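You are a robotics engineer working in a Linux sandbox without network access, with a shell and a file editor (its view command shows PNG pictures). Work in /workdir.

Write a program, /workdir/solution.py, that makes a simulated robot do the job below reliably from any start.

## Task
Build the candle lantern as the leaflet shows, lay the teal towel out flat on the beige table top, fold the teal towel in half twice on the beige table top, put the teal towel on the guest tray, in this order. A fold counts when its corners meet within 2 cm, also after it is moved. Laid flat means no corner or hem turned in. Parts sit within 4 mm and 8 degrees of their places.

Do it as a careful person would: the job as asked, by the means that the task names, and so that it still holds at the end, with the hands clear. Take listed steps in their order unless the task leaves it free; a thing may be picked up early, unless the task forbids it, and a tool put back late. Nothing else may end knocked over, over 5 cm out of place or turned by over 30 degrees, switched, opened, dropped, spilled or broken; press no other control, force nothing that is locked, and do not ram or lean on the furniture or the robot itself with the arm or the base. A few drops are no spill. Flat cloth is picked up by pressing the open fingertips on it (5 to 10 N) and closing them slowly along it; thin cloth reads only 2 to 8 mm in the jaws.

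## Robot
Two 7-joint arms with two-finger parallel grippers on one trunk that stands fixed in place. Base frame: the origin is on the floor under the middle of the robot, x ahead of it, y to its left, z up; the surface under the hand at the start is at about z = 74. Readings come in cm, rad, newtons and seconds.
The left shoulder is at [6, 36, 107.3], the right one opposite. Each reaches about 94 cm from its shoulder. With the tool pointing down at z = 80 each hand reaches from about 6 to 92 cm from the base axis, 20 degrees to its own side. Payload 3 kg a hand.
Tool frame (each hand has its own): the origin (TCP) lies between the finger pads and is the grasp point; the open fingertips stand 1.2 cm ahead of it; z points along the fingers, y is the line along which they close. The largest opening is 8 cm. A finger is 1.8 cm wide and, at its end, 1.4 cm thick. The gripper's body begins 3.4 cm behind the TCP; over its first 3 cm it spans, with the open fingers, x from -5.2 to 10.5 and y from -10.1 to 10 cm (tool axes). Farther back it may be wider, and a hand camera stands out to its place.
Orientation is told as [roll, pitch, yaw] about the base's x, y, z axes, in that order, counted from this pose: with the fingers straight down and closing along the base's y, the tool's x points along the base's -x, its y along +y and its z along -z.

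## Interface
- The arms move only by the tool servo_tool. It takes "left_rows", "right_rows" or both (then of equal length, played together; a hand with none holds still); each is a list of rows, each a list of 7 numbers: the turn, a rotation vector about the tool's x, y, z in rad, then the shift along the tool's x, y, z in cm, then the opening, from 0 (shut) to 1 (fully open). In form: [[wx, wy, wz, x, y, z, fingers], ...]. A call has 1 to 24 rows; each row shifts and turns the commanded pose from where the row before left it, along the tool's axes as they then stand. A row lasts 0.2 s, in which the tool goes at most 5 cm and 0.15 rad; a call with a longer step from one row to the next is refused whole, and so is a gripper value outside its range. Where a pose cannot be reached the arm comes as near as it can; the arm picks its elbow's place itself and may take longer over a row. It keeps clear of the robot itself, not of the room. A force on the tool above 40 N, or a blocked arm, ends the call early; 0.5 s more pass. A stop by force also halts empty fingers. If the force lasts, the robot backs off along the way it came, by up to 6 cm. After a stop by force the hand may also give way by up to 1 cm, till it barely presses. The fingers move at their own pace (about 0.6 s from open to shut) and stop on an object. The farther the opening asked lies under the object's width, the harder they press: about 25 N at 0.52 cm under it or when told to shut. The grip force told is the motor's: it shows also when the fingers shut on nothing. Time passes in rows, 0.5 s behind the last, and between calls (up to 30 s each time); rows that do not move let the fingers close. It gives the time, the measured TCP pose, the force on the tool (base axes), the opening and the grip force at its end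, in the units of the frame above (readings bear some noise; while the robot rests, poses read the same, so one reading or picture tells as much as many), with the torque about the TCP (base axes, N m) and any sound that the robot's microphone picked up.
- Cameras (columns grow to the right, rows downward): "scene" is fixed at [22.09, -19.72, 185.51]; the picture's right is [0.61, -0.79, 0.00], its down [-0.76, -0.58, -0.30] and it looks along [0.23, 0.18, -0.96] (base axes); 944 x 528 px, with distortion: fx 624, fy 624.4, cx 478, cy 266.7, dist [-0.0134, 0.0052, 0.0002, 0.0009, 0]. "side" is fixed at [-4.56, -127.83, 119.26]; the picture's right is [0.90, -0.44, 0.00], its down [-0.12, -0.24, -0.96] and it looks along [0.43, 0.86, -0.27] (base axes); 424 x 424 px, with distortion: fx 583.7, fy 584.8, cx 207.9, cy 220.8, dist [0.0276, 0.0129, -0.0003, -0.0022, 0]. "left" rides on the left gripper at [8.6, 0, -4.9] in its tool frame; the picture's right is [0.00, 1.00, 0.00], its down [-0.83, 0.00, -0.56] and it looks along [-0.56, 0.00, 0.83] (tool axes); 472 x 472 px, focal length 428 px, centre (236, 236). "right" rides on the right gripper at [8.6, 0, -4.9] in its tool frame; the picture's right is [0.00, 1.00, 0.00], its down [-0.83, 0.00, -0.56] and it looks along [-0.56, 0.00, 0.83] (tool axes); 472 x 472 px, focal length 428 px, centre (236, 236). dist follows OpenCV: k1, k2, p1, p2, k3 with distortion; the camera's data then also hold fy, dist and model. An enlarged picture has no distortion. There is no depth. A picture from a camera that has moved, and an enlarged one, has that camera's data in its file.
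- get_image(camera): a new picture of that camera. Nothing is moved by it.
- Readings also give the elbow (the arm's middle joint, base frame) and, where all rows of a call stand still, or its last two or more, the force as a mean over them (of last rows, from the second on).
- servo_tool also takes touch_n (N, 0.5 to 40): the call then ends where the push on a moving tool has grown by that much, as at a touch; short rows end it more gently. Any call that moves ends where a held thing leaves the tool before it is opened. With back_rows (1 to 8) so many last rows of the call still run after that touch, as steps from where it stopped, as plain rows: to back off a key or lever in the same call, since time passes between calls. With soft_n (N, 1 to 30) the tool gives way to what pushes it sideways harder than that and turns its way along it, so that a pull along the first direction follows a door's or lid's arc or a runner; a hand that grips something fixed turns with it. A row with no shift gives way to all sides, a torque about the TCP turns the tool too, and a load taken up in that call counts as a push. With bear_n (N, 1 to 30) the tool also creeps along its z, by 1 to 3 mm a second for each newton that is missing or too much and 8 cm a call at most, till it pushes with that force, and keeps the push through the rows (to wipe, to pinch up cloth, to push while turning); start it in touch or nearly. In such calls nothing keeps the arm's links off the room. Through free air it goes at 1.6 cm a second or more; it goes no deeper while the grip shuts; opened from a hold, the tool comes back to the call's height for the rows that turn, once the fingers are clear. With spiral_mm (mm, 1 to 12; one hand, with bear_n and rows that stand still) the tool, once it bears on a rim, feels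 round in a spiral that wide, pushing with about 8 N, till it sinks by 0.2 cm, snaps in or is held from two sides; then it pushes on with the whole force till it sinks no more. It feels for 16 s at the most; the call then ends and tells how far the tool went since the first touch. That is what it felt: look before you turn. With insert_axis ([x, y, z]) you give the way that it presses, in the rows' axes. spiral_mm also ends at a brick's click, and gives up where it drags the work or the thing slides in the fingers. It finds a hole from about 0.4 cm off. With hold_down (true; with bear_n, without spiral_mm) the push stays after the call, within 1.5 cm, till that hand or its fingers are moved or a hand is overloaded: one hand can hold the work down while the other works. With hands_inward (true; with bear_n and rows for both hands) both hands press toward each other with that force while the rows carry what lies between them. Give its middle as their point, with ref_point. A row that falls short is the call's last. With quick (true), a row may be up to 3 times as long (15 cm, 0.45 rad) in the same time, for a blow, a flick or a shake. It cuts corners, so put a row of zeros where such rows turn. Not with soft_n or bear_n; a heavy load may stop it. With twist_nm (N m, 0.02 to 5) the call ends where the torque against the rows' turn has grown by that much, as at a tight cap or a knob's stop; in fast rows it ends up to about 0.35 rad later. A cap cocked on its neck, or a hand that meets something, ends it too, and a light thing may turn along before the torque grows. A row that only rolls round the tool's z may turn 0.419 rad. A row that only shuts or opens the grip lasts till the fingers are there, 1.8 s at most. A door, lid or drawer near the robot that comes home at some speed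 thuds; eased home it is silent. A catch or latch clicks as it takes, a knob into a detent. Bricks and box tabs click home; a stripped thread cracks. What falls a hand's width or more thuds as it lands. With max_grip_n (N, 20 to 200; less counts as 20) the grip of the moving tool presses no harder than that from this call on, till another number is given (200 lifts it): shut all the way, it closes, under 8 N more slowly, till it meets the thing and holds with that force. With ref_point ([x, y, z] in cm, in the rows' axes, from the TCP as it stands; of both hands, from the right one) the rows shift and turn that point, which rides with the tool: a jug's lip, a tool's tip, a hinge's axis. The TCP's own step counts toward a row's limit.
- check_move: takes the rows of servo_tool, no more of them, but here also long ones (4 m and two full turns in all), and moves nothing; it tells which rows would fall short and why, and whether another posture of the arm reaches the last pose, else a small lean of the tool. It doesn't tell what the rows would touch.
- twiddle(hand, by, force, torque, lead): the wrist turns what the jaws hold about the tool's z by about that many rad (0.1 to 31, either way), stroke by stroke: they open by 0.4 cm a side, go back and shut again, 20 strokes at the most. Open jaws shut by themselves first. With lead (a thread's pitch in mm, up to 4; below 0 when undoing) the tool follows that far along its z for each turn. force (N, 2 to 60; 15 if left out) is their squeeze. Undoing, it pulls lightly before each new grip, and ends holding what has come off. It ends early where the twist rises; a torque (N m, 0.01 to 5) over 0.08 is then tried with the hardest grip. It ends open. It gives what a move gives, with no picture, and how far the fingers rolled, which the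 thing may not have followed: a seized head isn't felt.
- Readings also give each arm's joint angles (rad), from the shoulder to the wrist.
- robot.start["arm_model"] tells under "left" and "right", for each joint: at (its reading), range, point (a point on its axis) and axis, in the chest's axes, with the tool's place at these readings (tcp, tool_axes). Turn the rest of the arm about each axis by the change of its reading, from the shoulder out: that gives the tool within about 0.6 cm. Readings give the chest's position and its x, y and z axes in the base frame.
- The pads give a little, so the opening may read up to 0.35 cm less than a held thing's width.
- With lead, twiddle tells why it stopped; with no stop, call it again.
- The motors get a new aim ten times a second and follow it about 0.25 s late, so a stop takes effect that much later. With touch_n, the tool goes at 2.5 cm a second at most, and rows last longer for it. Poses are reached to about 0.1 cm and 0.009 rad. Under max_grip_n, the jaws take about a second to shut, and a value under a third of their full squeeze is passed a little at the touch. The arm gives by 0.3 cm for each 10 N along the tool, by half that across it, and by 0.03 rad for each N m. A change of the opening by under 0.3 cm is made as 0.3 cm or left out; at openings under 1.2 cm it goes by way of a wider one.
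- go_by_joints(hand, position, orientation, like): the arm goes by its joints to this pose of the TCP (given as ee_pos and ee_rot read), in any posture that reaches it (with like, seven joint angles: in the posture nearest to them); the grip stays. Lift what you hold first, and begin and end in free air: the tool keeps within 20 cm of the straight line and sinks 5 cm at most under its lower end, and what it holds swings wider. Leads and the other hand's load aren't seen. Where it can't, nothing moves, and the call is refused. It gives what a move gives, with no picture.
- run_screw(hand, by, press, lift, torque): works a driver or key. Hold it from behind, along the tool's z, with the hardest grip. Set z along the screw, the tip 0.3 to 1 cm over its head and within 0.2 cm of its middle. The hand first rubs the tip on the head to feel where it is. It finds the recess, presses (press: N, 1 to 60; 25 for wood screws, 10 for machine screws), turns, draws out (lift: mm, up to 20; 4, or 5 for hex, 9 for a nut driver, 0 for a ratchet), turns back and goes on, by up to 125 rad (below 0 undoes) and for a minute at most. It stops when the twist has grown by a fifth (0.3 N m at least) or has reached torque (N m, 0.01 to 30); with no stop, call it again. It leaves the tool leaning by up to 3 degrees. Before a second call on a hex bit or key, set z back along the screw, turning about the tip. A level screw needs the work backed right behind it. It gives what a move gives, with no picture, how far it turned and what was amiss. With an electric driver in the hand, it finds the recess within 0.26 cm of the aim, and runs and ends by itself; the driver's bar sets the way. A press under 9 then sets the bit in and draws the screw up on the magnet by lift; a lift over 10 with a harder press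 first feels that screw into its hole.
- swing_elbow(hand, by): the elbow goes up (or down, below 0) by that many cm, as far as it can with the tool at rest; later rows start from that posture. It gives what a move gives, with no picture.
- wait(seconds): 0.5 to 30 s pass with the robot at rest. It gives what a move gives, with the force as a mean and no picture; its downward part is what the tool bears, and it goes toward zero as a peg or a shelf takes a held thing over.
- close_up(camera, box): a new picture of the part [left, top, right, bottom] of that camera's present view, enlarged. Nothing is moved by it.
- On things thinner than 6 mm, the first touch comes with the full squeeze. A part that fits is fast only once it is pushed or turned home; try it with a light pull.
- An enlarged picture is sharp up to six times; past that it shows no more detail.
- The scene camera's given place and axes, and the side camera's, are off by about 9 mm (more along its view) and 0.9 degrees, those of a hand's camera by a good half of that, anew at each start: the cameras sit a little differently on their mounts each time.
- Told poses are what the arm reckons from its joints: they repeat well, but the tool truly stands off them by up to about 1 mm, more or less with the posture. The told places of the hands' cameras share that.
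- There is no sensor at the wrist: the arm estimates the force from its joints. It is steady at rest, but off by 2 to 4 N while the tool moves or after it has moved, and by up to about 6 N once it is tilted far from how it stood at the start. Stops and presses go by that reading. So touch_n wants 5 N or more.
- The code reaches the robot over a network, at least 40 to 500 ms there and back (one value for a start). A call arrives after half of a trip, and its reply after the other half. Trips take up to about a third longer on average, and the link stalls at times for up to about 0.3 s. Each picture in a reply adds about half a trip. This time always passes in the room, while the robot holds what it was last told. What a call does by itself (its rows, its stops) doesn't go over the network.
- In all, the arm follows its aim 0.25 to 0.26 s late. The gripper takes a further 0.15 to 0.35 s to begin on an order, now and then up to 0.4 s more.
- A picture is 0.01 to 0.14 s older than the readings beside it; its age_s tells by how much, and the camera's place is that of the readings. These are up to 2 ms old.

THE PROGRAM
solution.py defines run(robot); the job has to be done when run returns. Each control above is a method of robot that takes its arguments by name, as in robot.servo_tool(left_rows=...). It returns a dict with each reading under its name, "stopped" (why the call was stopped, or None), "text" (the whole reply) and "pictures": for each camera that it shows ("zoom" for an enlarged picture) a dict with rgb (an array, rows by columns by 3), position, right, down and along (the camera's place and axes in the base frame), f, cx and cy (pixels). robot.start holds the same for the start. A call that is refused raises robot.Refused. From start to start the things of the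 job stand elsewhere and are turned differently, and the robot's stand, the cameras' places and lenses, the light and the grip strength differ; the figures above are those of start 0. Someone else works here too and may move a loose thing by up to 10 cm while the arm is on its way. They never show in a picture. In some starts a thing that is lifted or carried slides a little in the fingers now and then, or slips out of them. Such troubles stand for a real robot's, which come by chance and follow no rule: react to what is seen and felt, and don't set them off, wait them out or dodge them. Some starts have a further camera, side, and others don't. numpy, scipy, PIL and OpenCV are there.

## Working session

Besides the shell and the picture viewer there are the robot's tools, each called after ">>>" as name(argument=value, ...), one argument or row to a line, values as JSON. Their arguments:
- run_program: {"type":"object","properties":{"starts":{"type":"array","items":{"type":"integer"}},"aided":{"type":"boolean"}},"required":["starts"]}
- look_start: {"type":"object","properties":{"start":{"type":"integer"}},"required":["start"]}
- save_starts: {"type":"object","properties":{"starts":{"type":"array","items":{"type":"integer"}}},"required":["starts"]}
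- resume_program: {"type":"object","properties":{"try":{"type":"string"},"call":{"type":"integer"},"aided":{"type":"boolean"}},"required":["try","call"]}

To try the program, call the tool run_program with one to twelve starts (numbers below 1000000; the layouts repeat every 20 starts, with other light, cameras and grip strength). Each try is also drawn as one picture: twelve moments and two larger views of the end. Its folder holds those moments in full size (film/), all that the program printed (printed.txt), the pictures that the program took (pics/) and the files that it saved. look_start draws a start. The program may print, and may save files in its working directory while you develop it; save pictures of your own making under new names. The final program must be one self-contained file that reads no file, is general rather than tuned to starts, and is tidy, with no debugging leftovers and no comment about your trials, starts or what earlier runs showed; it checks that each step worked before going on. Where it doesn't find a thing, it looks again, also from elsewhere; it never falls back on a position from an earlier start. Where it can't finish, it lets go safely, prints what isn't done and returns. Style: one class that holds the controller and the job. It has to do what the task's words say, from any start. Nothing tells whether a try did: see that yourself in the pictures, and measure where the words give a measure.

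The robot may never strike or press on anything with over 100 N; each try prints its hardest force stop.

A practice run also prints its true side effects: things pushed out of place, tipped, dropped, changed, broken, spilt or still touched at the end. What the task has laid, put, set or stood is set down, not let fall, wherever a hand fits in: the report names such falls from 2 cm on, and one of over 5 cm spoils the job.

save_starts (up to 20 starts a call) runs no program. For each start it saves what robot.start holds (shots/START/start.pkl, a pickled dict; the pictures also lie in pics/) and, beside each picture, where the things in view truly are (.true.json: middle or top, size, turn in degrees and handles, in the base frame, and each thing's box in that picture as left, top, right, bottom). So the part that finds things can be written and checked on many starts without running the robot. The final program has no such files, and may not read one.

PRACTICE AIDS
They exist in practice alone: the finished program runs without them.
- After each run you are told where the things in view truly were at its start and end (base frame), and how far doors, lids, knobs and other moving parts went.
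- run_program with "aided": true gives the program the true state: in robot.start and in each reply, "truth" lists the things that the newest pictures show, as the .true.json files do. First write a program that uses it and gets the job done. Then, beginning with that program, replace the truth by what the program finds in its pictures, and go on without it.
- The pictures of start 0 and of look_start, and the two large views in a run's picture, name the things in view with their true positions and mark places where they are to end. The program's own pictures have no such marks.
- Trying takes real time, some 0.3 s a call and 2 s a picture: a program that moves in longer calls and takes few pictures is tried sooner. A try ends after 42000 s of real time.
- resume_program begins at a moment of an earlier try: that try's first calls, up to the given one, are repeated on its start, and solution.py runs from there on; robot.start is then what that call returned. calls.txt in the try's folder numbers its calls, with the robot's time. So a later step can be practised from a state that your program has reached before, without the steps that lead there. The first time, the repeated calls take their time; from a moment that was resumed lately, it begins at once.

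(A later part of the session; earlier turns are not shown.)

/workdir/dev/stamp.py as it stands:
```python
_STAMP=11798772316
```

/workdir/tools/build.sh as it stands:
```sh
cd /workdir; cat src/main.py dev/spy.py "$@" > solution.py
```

```bash
cd /workdir && sed -n 900,1353p src/main.py
```

```text
    def release(self, hands, opening=4.0, still=None):
        """Opens the fingers slowly; with still, the finger that lies that way stays where it is."""
        steps = {}
        for hand in hands:
            position, axes = self.pose[hand]
            shift = 0 if still is None else -axes[:, 1] * np.sign(axes[:2, 1] @ still) / 2
            steps[hand] = [(position + shift * (gap - self.gap(hand)) + (0, 0, 0.03 * row), axes, gap)
                           for row, gap in enumerate(np.linspace(self.gap(hand) + 0.8, opening, 7), 1)]
            self.held[hand] = None
        self.play(steps)

    def turn_out(self, way, opening):
        """Lets go of a hem that has curled back, and sweeps it over with the trailing fingers."""
        self.release(HANDS, opening, way)
        sweep = ((opening / 2 + 0.5, 0.1), (opening / 2 + 3.7, 2.3), (opening / 2 + 3.7, 8))
        self.move({hand: [(self.at(hand) + (*(ahead * way), up), tilted(self.pose[hand][1], -way, 0.1)) for ahead, up in sweep]
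                   for hand in HANDS}, 2)

    # ------------------------------------------------------------------ laying the towel flat

    def tip_grip(self, hand, tip, closing, inset=3.2, turn=0.0):
        """Where and how to pinch a tip, the fingers closing about along the given direction."""
        xy = tip.point + inset * tip.inward
        yaws = {}
        for flip, (skew, cost) in itertools.product((-1, 1), ((0, 0), (-0.4, 1), (0.4, 1), (-0.8, 2), (0.8, 2), (1.57, 3))):
            yaw = wrap(heading(closing) + flip * math.pi / 2 + skew)
            later = SIDE[hand] * wrap(yaw + turn)
            yaws[yaw] = cost + 0.5 * abs(later + 0.6) + 3 * max(0, later - 1.4, -2.2 - later)
        stance = self.stance(hand, above(xy, 1.6), yaws)
        stance.xy = xy
        return stance

    def take_tip(self, hand, tip, crosswise=False):
        """Pinches a tip of the towel after a closer look; returns the way the cloth ran from it."""
        for attempt in range(4):
            grip = self.tip_grip(hand, tip, across(tip.inward) if crosswise else tip.inward)
            self.travel({hand: (above(tip.point + 2 * tip.inward, 16), grip.axes, OPEN)})
            towel = self.find_towel(self.look(hand))
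            tips = [seen for seen in (towel.tips if towel else []) if np.linalg.norm(seen.point - tip.point) < 4 + attempt]
            if tips:
                tip = min(tips, key=lambda seen: np.linalg.norm(seen.point - tip.point) + seen.angle / 30)
            elif not towel or np.linalg.norm(towel.points - tip.point - 3 * tip.inward, axis=1).min() > 1:
                break
            grip = self.tip_grip(hand, tip, across(tip.inward) if crosswise else tip.inward, 3.2 + 0.6 * attempt)
            if not self.pinch({hand: (grip.xy, grip.axes)}, 6.0 if attempt or crosswise else 5.0):
                return wrap(heading(tip.inward) - grip.yaw)
            crosswise = not crosswise
        raise RuntimeError("a tip of the towel could not be pinched")

    def stretch(self, span, yaws):
        """Lifts the towel with both hands and draws it taut; returns how far apart the hands are."""
        bench = self.bench
        x = max(bench.near + 23, 53)
        self.move({hand: [(above(self.at(hand), max(12, self.at(hand)[2] - TABLE)),),
                          (above((x, bench.middle + SIDE[hand] * span / 2), 34), attitude(yaws[hand]))]
                   for hand in HANDS})
        for _ in range(3):
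            self.check_hold(HANDS)
            self.move({hand: [(above((x, bench.middle + SIDE[hand] * 27), 34),)] for hand in HANDS}, 0.5, touch_n=5)
            span = self.at("left")[1] - self.at("right")[1]
            if span > 53 or self.state["right_wrist_force"][1] - self.state["left_wrist_force"][1] > 4:
                break
        self.check_hold(HANDS)
        return span

    def spread(self, span, yaws, length, margin):
        """Lays the towel, which hangs so long from both hands, on the bench from the far side to the near.
        Its hem meets the table in motion, so that it trails out. margin is the cloth in the fingers."""
        bench = self.bench
        end = bench.near + margin
        run = min(length + 8, bench.far + 0.3 - end)

        def path(hand, points):
            y = bench.middle + SIDE[hand] * span / 2
            axes = self.stance(hand, above((end, y), 2.4), {yaws[hand]: 0}).axes
            return [(above((end + back, y), height), axes) for back, height in points]

        self.move({hand: path(hand, [(run, length + 1.2)]) for hand in HANDS}, 3)
        self.note(self.robot.wait(seconds=1.5))
        self.check_hold(HANDS)
        curve = [(run - 3, length + 0.2), (run - 11, length - 2.7), (0.42 * run, 0.6 * length), (3.5, 4.4), (0, 2.4)]
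        self.move({hand: path(hand, curve) for hand in HANDS}, 4.8)

    def trail(self, hand):
        """Hangs the towel from one hand and draws its end along the table; returns the tip of that end.

        The end has to meet the table at a shallow angle, or it rolls under and shows blunt.
        """
        free, side, top = OTHER[hand], SIDE[hand], 56
        x, y = max(self.near + 18, 47), np.clip(self.bench.middle - side * 16, -16, 16)

        def pose(along, height):
            return above((x, y + side * along), height), attitude(0, -0.027 * max(0, height - 23))

        for attempt in range(4):
            self.park(free)
            self.move({hand: [pose(0, top)]})
            self.note(self.robot.wait(seconds=2))
            self.move({hand: [pose(26, top - 10.5), pose(45, 0.7 * top - 14.5)],
                       free: [(), self.viewpoint(above((x, y + side * 9), 0), 40, 0.3)]})
            self.check_hold([hand])
            tail = self.find_towel(self.look(free))
            tip = min(tail.tips, key=lambda tip: side * tip.point[1], default=None) if tail else None
            if not tip or side * (tip.point[1] - y) > 22:
                top = max(34, top - 11)
            elif tip.angle < 126 or attempt > 1:
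                return tip
        raise RuntimeError("the towel's hanging end was not found")

    def spread_by_diagonal(self, towel, skip):
        """Hangs the towel by a tip and takes the tip that hangs lowest, till both are opposite corners.

        A square tip is likely a true corner. So are those that trailed when the towel was last laid, and
        of a folded towel the near left one; of a heap, one toward the right hand is preferred. skip passes
        over tips that were tried in vain.
        """
        folded = towel.area > 0.85 * towel.box.length * towel.box.width
        liking = vec(-0.2, 0.2) if folded else vec(0.12, 0) if towel.area > 450 else vec(0.03, -0.06)

        def hand_for(tip):
            return "left" if tip.point[1] > self.bench.middle + 4 else "right"

        def cost(tip):
            return abs(tip.angle - 105) / 25 + self.tip_grip(hand_for(tip), tip, tip.inward).cost - liking @ tip.point

        tip = sorted(towel.tips, key=cost)[skip % len(towel.tips)]
        hand = hand_for(tip)
        self.park(OTHER[hand])
        runs = {hand: self.take_tip(hand, tip)}
        self.rise([hand], 6)
        for hangs in range(1, 5):
            free, side = OTHER[hand], SIDE[hand]
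            if self.held[free]:
                self.move({hand: [(self.at(hand) + (0, 0, 6),)], free: [(self.at(free) + (0, side * 6, -8),)]}, 3)
                self.release([free], 5.0)
                self.move({free: [(self.at(free) + (0, -side * 8, 6),)]})
            runs[free] = self.take_tip(free, self.trail(hand), crosswise=True)
            yaws = {key: float(np.clip(wrap(-SIDE[key] * math.pi / 2 - runs[key]), -1.5, 1.5)) for key in HANDS}
            span = self.stretch(np.linalg.norm(self.at("left") - self.at("right")), yaws)
            if span > (47, 45, 40, 0)[hangs - 1]:
                break
            hand = free
        self.spread(span - 4, yaws, 25.5, 5.0)
        self.release(HANDS)
        self.rise(HANDS, 8)

    def square_tips(self, towel):
        """For each corner of the towel's rectangle, nearest first, the square tip that lies in it, or None."""
        box = towel.box
        corners = [box.middle + a * box.length / 2 * box.axis + b * box.width / 2 * across(box.axis)
                   for a in (-1, 1) for b in (-1, 1)]
        return [next((tip for tip in towel.tips if tip.angle < 131 and np.linalg.norm(tip.point - corner) < 3), None)
                for corner in sorted(corners, key=lambda corner: corner[0])]

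    def long_edge(self, towel):
        """A long edge to lift the towel by, with a grip for each end; or None.

        That is the near edge if it lies clean. Else it is the farthest one that shows from end to end,
        for one that runs under other cloth would wrap the towel round itself.
        """
        pairs = [(pair, 1) for pair in itertools.combinations(towel.tips, 2)]
        near_tips = self.square_tips(towel)[:2]
        if all(near_tips) and towel.area > 0.9 * TOWEL.length * TOWEL.width and towel.box.width > TOWEL.width - 0.3:
            pairs.append((near_tips, -1))
        choices = []
        for pair, way in pairs:
            right, left = sorted(pair, key=lambda tip: tip.point[1])
            edge = left.point - right.point
            misfit, outward = np.linalg.norm(edge) - TOWEL.length, -way * unit(across(edge))
            behind = np.sum((towel.points - left.point) @ outward < 0) * CELL ** 2
            if edge[1] < 25 or not -7 < misfit < 2.5 or behind < 200 or min(left.angle, right.angle) > 135:
                continue
            score = self.hem_score(towel.view, right.point, left.point)
            if score > 0.66:
                tips, turn = {"left": left, "right": right}, math.pi / 2 - heading(edge)
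                grips = {hand: self.tip_grip(hand, tips[hand], outward, turn=turn) for hand in HANDS}
                cost = abs(misfit) / 2 - 8 * score + sum(max(0, tip.angle - 112) / 15 - 0.2 * tip.point[0] for tip in pair)
                if max(grip.fault for grip in grips.values()) < 1.5:
                    choices.append(Record(cost=cost + 50 * way, tips=tips, grips=grips, turn=turn, outward=outward))
        return min(choices, key=lambda choice: choice.cost, default=None)

    def spread_by_edge(self, edge):
        missed, margin = HANDS, 3.6
        self.travel({hand: (above(grip.xy, 15), grip.axes, 5.0) for hand, grip in edge.grips.items()})
        for extra in (0, 0.9, 1.8):
            spots = {hand: edge.grips[hand].xy + extra * edge.tips[hand].inward for hand in missed}
            if extra:
                missed = self.pinch({hand: (spots[hand], edge.grips[hand].axes) for hand in missed}, 5.0 + extra / 2, start=3.3)
            else:
                missed = self.pinch({hand: (spots[hand] - 0.3 * edge.tips[hand].inward - 1.5 * edge.outward, edge.grips[hand].axes)
                                     for hand in missed}, 4.4, 1, 3.3, edge.outward)
            if not missed:
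                break
        else:
            raise RuntimeError("a corner of the towel could not be pinched")
        yaws = {hand: wrap(grip.yaw + edge.turn) for hand, grip in edge.grips.items()}
        span = self.stretch(min(np.linalg.norm(self.at("left") - self.at("right")), 36), yaws)
        self.spread(span - (1.2 if span < 45 else 4), yaws, TOWEL.width + 1.7 - margin, margin)
        if edge.outward[0] > 0:
            self.turn_out(vec(-1, 0), 2.4)
        else:
            self.release(HANDS, 6.0, vec(1, 0))
            self.rise(HANDS, 8)

    def lies_flat(self, towel):
        """Whether the outline is that of the whole towel, with four square corners, all on the table."""
        return (all(self.square_tips(towel)) and towel.area > 0.962 * TOWEL.length * TOWEL.width
                and abs(towel.box.axis[1]) > 0.85 and towel.points[:, 0].min() > self.near - 0.6)

    def flatten(self):
        """Spreads the towel till it lies flat; returns its outline."""
        lifts = setbacks = 0
        for _ in range(24):
            try:
                towel = self.look_at_towel()
                if self.lies_flat(towel):
                    return towel
                edge = self.long_edge(towel) if lifts < 6 and setbacks < 2 else None
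                lifts = lifts + 1 if edge else 0
                if edge:
                    self.spread_by_edge(edge)
                else:
                    self.spread_by_diagonal(towel, setbacks)
                setbacks = 0
            except RuntimeError as trouble:
                print(f"Setback: {trouble}")
                setbacks += 1
                self.let_go()
        raise RuntimeError("the towel could not be laid flat")

    # ------------------------------------------------------------------ folding the towel

    @staticmethod
    def leftward(towel):
        """The axis of the towel's rectangle that points most to the left."""
        axis = max((towel.box.axis, across(towel.box.axis)), key=lambda axis: abs(axis[1]))
        return axis * np.sign(axis[1])

    @staticmethod
    def crossing(towel, axis, along):
        """The two ends of a cut across the towel, so far along an axis from its middle; the right one first."""
        lengthwise, crosswise = ((towel.points - towel.box.middle) @ np.c_[axis, across(axis)]).T
        cut = crosswise[np.abs(lengthwise - along) < 1]
        if not len(cut):
            raise RuntimeError("the towel's outline has a gap")
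        return towel.box.middle + along * axis + np.outer(np.percentile(cut, (0.5, 99.5)), across(axis))

    def check_fold(self, towel, length, width):
        if not (-2 < towel.box.length - length < 3.5 and -1.5 < towel.box.width - width < 3
                and towel.area > 0.85 * towel.box.length * towel.box.width):
            raise RuntimeError(f"the folded towel measures {towel.box.length:.1f} by {towel.box.width:.1f} cm")

    def folding_place(self):
        """Where the middle of the first fold is to lie: in reach, beside the tray and clear of the leaflet."""
        foot, back = self.leaflet.foot, self.leaflet.back

        def cost(place):
            x, y = place
            sides = np.clip(y + vec(-2, 24) - foot[1], -LEAFLET.width / 2, LEAFLET.width / 2)
            far = np.min(foot[0] - sides * back[1] / back[0]) - x - TOWEL.width / 2
            spare = x - TOWEL.width / 2 - self.near
            return (3 * max(0, 7.5 - far, -0.3 - spare, 40.5 - x) + 0.3 * max(0, 3.5 - spare) + 0.1 * abs(x - 51)
                    + 0.05 * abs(y + 9.5) + self.strain("left", above((x + 12, y), 3), attitude(0, 0.05, 0.1)))

        return min(lattice(np.arange(39, 66, 0.5), self.tray.middle[1] + np.arange(24.5, 45, 0.5)), key=cost)

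    def first_fold(self, towel):
        """Lifts the towel by its short midline, so that it hangs double, and lays it down to the right.

        The next fold will push the inner layer out by its own thickness. To share that between both
        pairs of corners, the wrists lean apart here, which sets the upper layer a little nearer.
        """
        outward, reach = -across(self.leftward(towel)), TOWEL.width / 2 - 3.2
        x, y = self.folding_place()
        spots = {hand: self.crossing(towel, outward, SIDE[hand] * reach).mean(0) + 0.3 * across(outward) for hand in HANDS}
        lean = max((0.05, 0.15, 0.25), key=lambda pitch: pitch - sum(
            self.strain("left", above(xy, 2), attitude(0, pitch, 0.1)) for xy in (spots["left"], (x + reach, y))))
        pitches, rolls = {"left": lean, "right": lean - 0.35}, {"left": TUNE.far, "right": -TUNE.near}
        grips = {hand: (spots[hand], attitude(heading(outward) + TUNE.psi, pitches[hand])) for hand in HANDS}

        def paths(points):
            return {hand: [(above((x + SIDE[hand] * reach, y + back), height),
                            tilted(attitude(TUNE.psi, pitches[hand]), vec(0, 1), np.clip(rolls[hand], -most, most)))
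                           for back, height, most in points] for hand in HANDS}

        self.travel({hand: (above(xy, 18) + (0, 6 * SIDE[hand], 0), axes, 6.0) for hand, (xy, axes) in grips.items()})
        if self.pinch(grips, 6.0, start=2.0):
            raise RuntimeError("the towel's midline could not be pinched")
        self.move(paths([(towel.box.middle[1] - y, 12, 0), (towel.box.middle[1] - y + 2, 25, 0.5), (30, 24.3, 1.2)]), 3)
        self.note(self.robot.wait(seconds=1.5))
        self.check_hold(HANDS)
        self.move(paths([(26, 23.3, 1.2), (15, 19.9, 1.2), (10, 13.3, 1.0), (5, 7.5, 0.7), (2, 4.6, 0.35), (0, 3, 0.2)]), 4.8)
        self.release(HANDS)
        self.rise(HANDS, 8)
        half = self.look_at_towel(vec(x + 2, y + 10), 50)
        self.check_fold(half, TOWEL.width, TOWEL.length / 2)
        if math.dist(*self.crossing(half, self.leftward(half), 8)) > TOWEL.width + 1.3:
            raise RuntimeError("the first fold is askew")
        return half

    def second_fold(self, half):
        """Takes both layers at the far edge and turns them over, kept taut, onto the near edge."""
        axis = self.leftward(half)
        edge = np.array([self.crossing(half, axis, along)[0] for along in np.linspace(-5, 8, 6)])
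        axis = unit(vec(np.polyfit(edge[:, 1], edge[:, 0], 1)[0], 1))
        outward, grips, hems = -across(axis), {}, {}
        for hand in HANDS:
            along = (half.box.middle - edge.mean(0)) @ axis + SIDE[hand] * (half.box.width / 2 - (4.0 if hand == "left" else 3.2))
            spot = edge.mean(0) + along * axis
            grips[hand] = spot - TUNE.margin * outward, attitude(heading(outward) - SIDE[hand] * math.pi / 2, -0.25)
            hems[hand] = spot - TOWEL.width * outward
        self.travel({hand: (above(xy, 16), axes, TUNE.margin + 0.8) for hand, (xy, axes) in grips.items()})
        self.pinch(grips, TUNE.margin + 0.8, 2, 2.8, outward, lift=(*(-TUNE.ease * outward), 2))
        self.check_hold(HANDS, 0.45)
        first, paths = TOWEL.width - TUNE.margin + 0.4 - TUNE.ease, {}
        for hand in HANDS:
            last = TUNE.end + TUNE.margin - 4.6 + TUNE.extra * (hand == "right")
            arc = [((1 + math.cos(angle)) / 2, 1.2 + (TUNE.apex - 1.2) * math.sin(angle))
                   for angle in np.linspace(0.4, 2.8, 8)] + [(0, 2.8)]
            paths[hand] = [on_tips(above(hems[hand] + (last + (first - last) * share) * outward, height),
                                   tilted(grips[hand][1], -outward, TUNE.roll * (1 - share))) for share, height in arc]
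        self.move(paths, 2.8)
        self.check_hold(HANDS, 0.3)
        self.turn_out(-outward, TUNE.gape)
        middle = (hems["left"] + hems["right"]) / 2 + 7 * outward
        self.square_up(middle, outward, 0, 1.4)
        return self.look_at_towel(middle, 42)

    def tug(self, corners, ways, floor, skim):
        """Scoops up the top layer at its corner and draws it out toward the other corners; returns how
        thick the cloth was that came up. More than one layer is put back as it lay."""
        spot = corners.top + (3.3, 3.8) @ ways
        axes = attitude(heading(ways[0]) + math.pi / 2, -0.2)
        pull = np.clip((0.1, 0.5) - corners.lag, -TUNE.pull, (0, 1)) @ ways
        self.travel({"right": (above(spot - 2 * ways[0], 14), axes, 3.8)})
        self.pinch({"right": (spot, axes)}, 3.8, 1, floor + 4.5, -ways[0], (0, 0, TUNE.lift), floor + skim)
        thickness, start = self.gap("right"), self.at("right")
        if not 0.15 < thickness < 0.57:
            pull *= 0
        self.move({"right": [(start + (*(0.6 * pull), 0),), (above(start[:2] + pull, floor + 3.0),)]}, 0.9)
        self.release(["right"], 4.6, ways[0])
        self.rise(["right"], 6, 2)
        return thickness

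    def look_at_corners(self, tip, ways, floor):
        return self.find_corners(self.look_down("right", above(tip + ways.sum(0), floor + 2), 19), above(tip, floor + 2), ways)

    def square_up(self, spot, foldward, floor, aim):
        """Makes the four corners of the twice-folded towel meet within aim if it can, and in any case
        within what the job allows. The last fold lies toward foldward; floor is what the towel lies on.

        The top layer goes round the others at that fold, and so falls short of them.
        """
        packet = self.look_at_towel(spot, 42)
        self.check_fold(packet, TOWEL.length / 2, TOWEL.width / 2)
        inward = across(packet.box.axis) * np.sign(across(packet.box.axis) @ foldward)
        ways = np.array([inward, -across(inward)])
        corners = self.look_at_corners(packet.box.middle - vec(packet.box.width, packet.box.length) / 2 @ ways, ways, floor)
        skim, tugs = TUNE.skim, 0
        while aim < corners.spread < 3.4 and tugs < (2 if corners.spread < 1.8 else 5):
            thickness = self.tug(corners, ways, floor, skim)
            skim += -0.2 if thickness < 0.15 else 0.2 if thickness > 0.57 else 0
            corners, tugs = self.look_at_corners(corners.outer, ways, floor), tugs + 1
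        if corners.spread > 1.85:
            raise RuntimeError(f"the towel's corners lie {corners.spread:.1f} cm apart")

    def put_on_tray(self, packet):
        """Takes the folded towel by its last fold and draws it, fold first, over the rim into the tray."""
        axis, side = self.leftward(packet), across(self.tray.axis)
        outward, yaw = -across(axis), heading(axis)
        spot = self.crossing(packet, axis, 0)[0] - 5.5 * outward
        self.travel({"right": (above(spot, 16), attitude(yaw), 6.3)})
        self.pinch({"right": (spot, attitude(yaw))}, 6.3, 4, 4.0, outward)
        self.check_hold(["right"], 0.7)
        start, square = self.at("right")[:2], heading(self.tray.axis)
        bay = self.tray.middle + TRAY.bay * self.tray.axis
        turn = [(start + (4, -3), 5, yaw - 0.4, 0.1), (start + (5, -9), 5, yaw - 1, 0.2), (start + (4, -15), 5.5, square, 0.25)]
        enter = [(bay - 0.5 * self.tray.axis + back * side, height, square + TUNE.twist * (back < 20), lean)
                 for back, height, lean in ((21, 6, 0.3), (17, 8.5, 0.5), (3, 8.5, 0.5), (-1.5, 7.5, 0.5), (-2.4, 5, 0))]
        self.move({"right": [(above(xy, height), tilted(attitude(yaw), across(vec(math.cos(yaw), math.sin(yaw))), lean))
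                             for xy, height, yaw, lean in turn + enter]}, 1.8)
        self.check_hold(["right"], 0.5)
        self.move({"right": [(above(self.at("right"), 3.4),)]}, 0.5, touch_n=6)
        self.release(["right"], 6.5, side)
        self.rise(["right"], 8, 2)
        self.square_up(bay, -side, TRAY.floor, 1.65)
        packet = self.look_at_towel(bay, 42)
        if np.any(np.abs((packet.points - bay) @ np.c_[self.tray.axis, side]).max(0) > vec(*TRAY.bay_size) / 2 + 1.5):
            raise RuntimeError("the towel does not lie within the tray")

    def serve_towel(self):
        for _ in range(6):
            towel = self.flatten()
            try:
                self.put_on_tray(self.second_fold(self.first_fold(towel)))
                return
            except RuntimeError as trouble:
                print(f"Setback: {trouble}")
                self.let_go()
        raise RuntimeError("the towel could not be folded and laid on the tray")

    # ------------------------------------------------------------------ the job

    def lay_down(self, hand):
        """Lays whatever a hand holds on a free part of the table."""
        if self.held[hand] in PARTS:
            self.set_down(hand, self.free_spot([hand]))
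            return
        x, y = max(self.near + 14, 46), self.bench.middle
        self.travel({hand: (above((x, y - 6 * SIDE[hand]), 26), attitude())})
        self.move({hand: [(above((x, y + 12 * SIDE[hand]), 9),)]}, 3)
        self.move({hand: [(above(self.at(hand), 4),)]}, 0.5, touch_n=8)
        self.release([hand])

    def let_go(self):
        """Sets down whatever the hands still hold and takes them clear."""
        for hand in HANDS:
            name = self.held[hand]
            if name in PARTS:
                self.fingers([hand], [0])
                self.last_seen[name] = self.at(hand)
            if self.gap(hand) < (2 * PARTS[name].radii[0] - 0.6 if name in PARTS else 0.1):
                self.held[hand] = None
        if all(self.held.values()):
            self.held["left"] = None
        for hand in sorted(HANDS, key=lambda hand: bool(self.held[hand])):
            for _ in range(3):
                try:
                    if self.held[hand]:
                        self.lay_down(hand)
                    if self.gap(hand) < OPEN - 2:
                        self.fingers([hand], [min(OPEN, self.gap(hand) + 3)])
                    self.park(hand)
                    break
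                except (RuntimeError, self.robot.Refused) as trouble:
                    print(f"Setback: {trouble}")

    def run(self):
        steps = [("the lantern", self.build_lantern), ("the towel", self.serve_towel)]
        while steps:
            try:
                steps[0][1]()
                steps.pop(0)
            except (RuntimeError, self.robot.Refused) as trouble:
                print(f"Not done: {' and '.join(name for name, _ in steps)} ({trouble}).")
                self.let_go()
                return
        self.park("right")
        print("Done: the lantern is built and the folded towel lies on the tray.")


def run(robot):
    Job(robot).run()
```

```bash
cd /workdir && cat dev/spy.py dev/b4.py tools/go.sh
```

```text
# ---------------- development logging ----------------
import sys as _sys, pickle as _pickle, traceback as _tb, time as _time
_CAP=620
def _f(x,n=2):
    if isinstance(x,(float,np.floating)): return f'{x:.{n}f}'
    if isinstance(x,np.ndarray): return '['+' '.join(_f(float(v),n) for v in x.ravel())+']' if x.size<=8 else '#'
    if isinstance(x,Record):
        if hasattr(x,'picture'): return f'v{x.n}'
        if hasattr(x,'area'): return f'towel(area {x.area:.0f} {x.box.length:.1f}x{x.box.width:.1f} at {_f(x.box.middle,1)} ax {_f(x.box.axis)} {"" if x.whole else "CUT "}tips '+' '.join(f'{_f(t.point,0)}{t.angle:.0f}' for t in x.tips[:7])+')'
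        return '('+' '.join(f'{k}={_f(v,n)}' for k,v in vars(x).items() if k not in('axes','grips','tips','view'))+')'
    if isinstance(x,dict): return '{'+' '.join(f'{str(k)[:3]}:{_f(v,n)}' for k,v in x.items())+'}'
    if isinstance(x,(list,tuple)): return '('+' '.join(_f(v,n) for v in x[:8])+')'
    return str(x)
class _Spy:
    def __init__(s,r):
        s.r=r; s.start=r.start; s.Refused=r.Refused; s.truth={}; s.n=0; s.calls=0; s.take(r.start); s.stack=[]; s.job=None; s.arm=open('arm.txt','w')
    def take(s,x):
        for t in x.get('truth') or []: s.truth[t['name']+('_top' if 'top' in t else '')]=t
    def __getattr__(s,name):
        def call(**k):
            if s.job.state['t']>_CAP: raise TimeoutError('cap')
            s.calls+=1; x=getattr(s.r,name)(**k); s.take(x)
            if 'left_elbow' in x: print(s.calls,x['t'],s.stack[-1:],*[x[h+q] for h in HANDS for q in('_ee_pos','_elbow','_wrist_force','_finger_gap')],x['left_joint angles'],file=s.arm,flush=True)
            if name=='get_image':
                s.n+=1; p=dict(x['pictures'][k['camera']]); tag=s.stack[-2] if len(s.stack)>1 else 'x'
                _pickle.dump((p,x.get('truth'),{**{a:b for a,b in s.job.state.items() if a not in('pictures','truth','arm_model')},'hand':k['camera'],'mount':dict(s.job.mount),'wood':dict(s.job.wood)}),open(f'p{s.n:03d}_{tag}_{k["camera"][0]}.pkl','wb'))
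            elif x.get('stopped') and 'as was asked' not in x['stopped']: print(f'   !! #{s.calls} {x["stopped"][:110]}')
            return x
        return call
def _tw(spy):
    t=spy.truth.get('teal towel',{}); K=np.array(t.get('own_corners') or [])
    if not len(K): return ''
    return ' '.join(_f(k-[0,0,74],1) for k in K)+f" open {t.get('lies_open')}"
def _wrap(name,truth=None,pose=False):
    fn=getattr(Job,name)
    def w(self,*a,**k):
        spy=self.robot; spy.stack.append(name); out='?'
        try:
            r=fn(self,*a,**k); out=_f(r); 
            if name=='look': r.n=spy.n
            return r
        except RuntimeError as e: out='RAISED '+str(e)[:60]; raise
        finally:
            spy.stack.pop()
            if name!='look':
                st=self.state; ex=truth(self,spy,*a) if truth else ''
                if pose: ex+=' | '+' '.join(f"{h[0].upper()}{_f(np.array(st[h+'_ee_pos']),1)} g{st[h+'_finger_gap']} f{_f(np.array(st[h+'_wrist_force']),0)}" for h in HANDS if self.at(h)[2]<110 or self.held[h])
                print(f"{st['t']:.0f}s #{spy.calls} {' '*len(spy.stack)}{name} {' '.join(_f(x,1) for x in a if isinstance(x,(str,float)) or hasattr(x,'picture'))} -> {out} {ex}",flush=True)
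    setattr(Job,name,w)
_N={'cup':'brass candle cup','candle':'votive candle','chimney':'amber glass chimney'}
def _tp(spy,n):
    t=spy.truth.get(_N.get(n,n)); return f"T{t['centre']} tilt {t.get('tilt')} yaw {t.get('yaw')}" if t else ''
_fl=Job.look
def _look(self,hand):
    spy=self.robot; spy.stack.append('look'); v=_fl(self,hand); spy.stack.pop(); v.n=spy.n; return v
Job.look=_look
_wrap('find_tray',lambda j,s:_f(j.tray)+_tp(s,'guest tray'))
_wrap('find_edges',lambda j,s,v:f"near {j.near:.1f} wall {j.wall:.1f} T{s.truth.get('beige table top_top',{}).get('top')}")
_wrap('find_leaflet',lambda j,s,*v:_f(j.leaflet)+_tp(s,'leaflet'))
_wrap('find_parts',lambda j,s,n,v:' '.join(_tp(s,k).split(' tilt')[0] for k in n))
_wrap('calibrate',lambda j,s,h,*a:_f(j.mount[h],3))
_wrap('foot_offset'); _wrap('sight_ring'); _wrap('search'); _wrap('free_spot'); _wrap('part_views'); _wrap('survey')
_wrap('pick',lambda j,s,h,n:_tp(s,n),True); _wrap('set_down',None,True); _wrap('insert',lambda j,s,n,b:_tp(s,n)+_tp(s,'guest tray'),True)
_wrap('look_at_towel',lambda j,s,*a:f'v{s.n} T '+_tw(s)); _wrap('pinch',lambda j,s,*a:_tw(s),True); _wrap('take_tip'); _wrap('stretch',None,True); _wrap('spread',lambda j,s,*a:_tw(s),True); _wrap('turn_out',lambda j,s,*a:_tw(s),True); _wrap('release',lambda j,s,*a:_tw(s),True); _wrap('raise_elbow',lambda j,s:str(j.state['left_elbow']))
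for _n in('trail','long_edge','lies_flat','spread_by_diagonal','spread_by_edge','first_fold','second_fold','put_on_tray','let_go','seated'): _wrap(_n)
_fg=Job.fingers
def _fingers(self,hands,op,**o):
    p=self.at('right').copy(); r=_fg(self,hands,op,**o)
    if 'spiral_mm' in o: print('   SPIRAL from',_f(p),'by',_f(self.at('right')-p))
    return r
Job.fingers=_fingers
_mv=Job.move
def _move(self,paths,*a,**o):
    r=_mv(self,paths,*a,**o)
    for h,p in paths.items():
        g=[w[0] for w in p if len(w) and w[0] is not None]
        if g and 'touch_n' not in o and np.linalg.norm(g[-1]-self.at(h))>1: print('   SHORT',h,self.robot.stack[-1:],_f(g[-1],1),_f(self.at(h),1),self.state[h+'_joint angles'])
    if self.state['left_elbow'][1]>(self.wall or 60)-9: print('   ELBOW',self.state['left_elbow'])
    return r
Job.move=_move
_LAY={61.33:0,64.05:1,62.8:2,56.39:3,51.23:4,55.45:5,56.58:6,61.77:7,47.97:8,50.57:9,60.44:10,56.5:11,63.5:12,52.71:13,64.25:14,55.01:15,53.52:16,52.31:17,56.28:18,60.8:19}
def _layout(j): return _LAY.get(j.robot.start['left_ee_pos'][0],-1)
def _job(j): j.run()
def run(robot):
    out=_sys.stdout; _sys.stdout=open('log.txt','w'); spy=_Spy(robot); j=spy.job=Job(spy); t0=_time.time()
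    try: _job(j)
    except Exception: _tb.print_exc(file=_sys.stdout)
    print('END',j.state['t'],'real',int(_time.time()-t0)); _sys.stdout.close(); _sys.stdout=out
import os, random, json
_CAP=1500; _REAL=5700; _T0=_time.time()
_R=random.Random(os.urandom(8))
_O=[0,1,2,3]
_pl=Job.play
def _play(j,*a,**k):
    if _time.time()-_T0>_REAL: raise TimeoutError('real cap')
    return _pl(j,*a,**k)
Job.play=_play
def _K(j): return np.array(j.robot.truth.get('teal towel',{}).get('own_corners',np.zeros((4,3))))-[0,0,74]
def _L(j): return _K(j)[_O]
def _rec(j,tag,**k): print('DATA',json.dumps(dict(tag=tag,t=j.state['t'],v=j.robot.n,K=_K(j).round(2).tolist(),O=[int(o) for o in _O],top=round(j.robot.truth.get('teal towel',{}).get('top_z',74)-74,2),**k)),flush=True)
for _n in('square_up','fallen_spots'): _wrap(_n)
_wrap('fit_fallen',lambda j,s,v,n,*a:_tp(s,n)); _wrap('stand_up',lambda j,s,n,*a:_tp(s,n),True); _wrap('grasp',lambda j,s,h,n,*a:_tp(s,n)+str(j.state[h+'_ee_rot'])+str(j.state[h+'_joint angles']),True)
def _after(name,fn):
    old=getattr(Job,name)
    def w(j,*a,**k): return fn(j,old,*a,**k)
    setattr(Job,name,w)
def _ff(j,old,towel):
    R=_R; TUNE.__dict__.update(psi=R.uniform(-.15,-.11),near=R.uniform(.54,.64),far=R.uniform(-.14,-.04),end=R.uniform(4.7,5.2),extra=R.uniform(.3,.7),roll=-.12 if j.near<26 else R.choice([0,-.12]))
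    K=_K(j); o=np.argsort(K[:,1]); b=sorted(o[:2],key=lambda i:K[i,0]); t=sorted(o[2:],key=lambda i:K[i,0]); _O[:]=[b[0],t[0],t[1],b[1]]
    _rec(j,'flat',**{k:round(v,2) for k,v in vars(TUNE).items()})
    try: return old(j,towel)
    finally: _rec(j,'half')
_after('first_fold',_ff)
def _ch(j,old,hands,*a):
    if j.robot.stack[-1:]==['first_fold']: _rec(j,'hang')
    return old(j,hands,*a)
_after('check_hold',_ch)
_B=[0]
def _pi(j,old,*a,**k):
    r=old(j,*a,**k); _B[0]=_L(j); return r
_after('pinch',_pi)
def _tg(j,old,c,ways,floor,skim):
    skim=_R.uniform(1.65,2.35); TUNE.slant=_R.choice([0,.08]); A=_L(j); g=old(j,c,ways,floor,skim)
    _rec(j,'tug',skim=round(skim,2),slant=TUNE.slant,g=g,floor=floor,u=ways[0].round(3).tolist(),lag=c.lag.round(2).tolist(),A=A.round(2).tolist(),B=_B[0].round(2).tolist()); return g
_after('tug',_tg)
def _lc(j,old,tip,ways,floor):
    c=old(j,tip,ways,floor); _rec(j,'meas',floor=floor,u=ways[0].round(3).tolist(),tip=tip.round(2).tolist(),outer=c.outer.round(2).tolist(),top4=c.top.round(2).tolist(),spread=round(c.spread,2)); return c
_after('look_at_corners',_lc)
def _sq(j,old,spot,way,floor,aim):
    _rec(j,'tray' if floor else 'packet')
    return old(j,spot,way,floor,.3 if floor or _R.random()<.4 else aim)
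_after('square_up',_sq)
def _sv(j,old):
    old(j); name=_R.choice(['candle','chimney'])
    try:
        j.heap=j.look_at_towel().points[::20]; j.park('right'); j.pick('left',name); foot=j.free_spot(['left'])+(0,_R.choice([0,6]),0)
        g=foot+(0,0,PARTS[name].grip); p0=math.asin(j.pose['left'][1][2,0])
        ax=j.stance('left',g,{y:_R.random() for y in np.arange(-2.4,1.3,.3)},(max(p0+.72,.8),)).axes
        j.travel({'left':(g+(0,0,6),ax)}); j.move({'left':[(above(foot,2),)]},.4,touch_n=5); j.fingers(['left'],[OPEN]); j.held['left']=None; j.rise(['left'],12); j.last_seen[name]=foot
        j.note(j.robot.wait(seconds=1)); print('TOPPLED',name,_tp(j.robot,name))
    except (RuntimeError,KeyError) as e: print('TOPPLE FAILED',e); j.let_go()
_after('survey',_sv)
def _job(j):
    try: j.build_lantern()
    except RuntimeError as e: print('LANTERN FAILED',e); j.let_go()
    j.serve_towel(); _rec(j,'done')
# go.sh "layout stage" files... : mock, then build with a fresh stamp
cd /workdir; M=$1; shift
echo "_STAMP=$(date +%s)" > dev/stamp.py; sh tools/build.sh dev/stamp.py "$@" && python3 tools/mock.py $M; grep -A12 Traceback /tmp/mock/log.txt; tail -2 /tmp/mock/log.txt | cut -c1-160
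echo "_STAMP=1$(date +%s)" > dev/stamp.py; sh tools/build.sh dev/stamp.py "$@"
```

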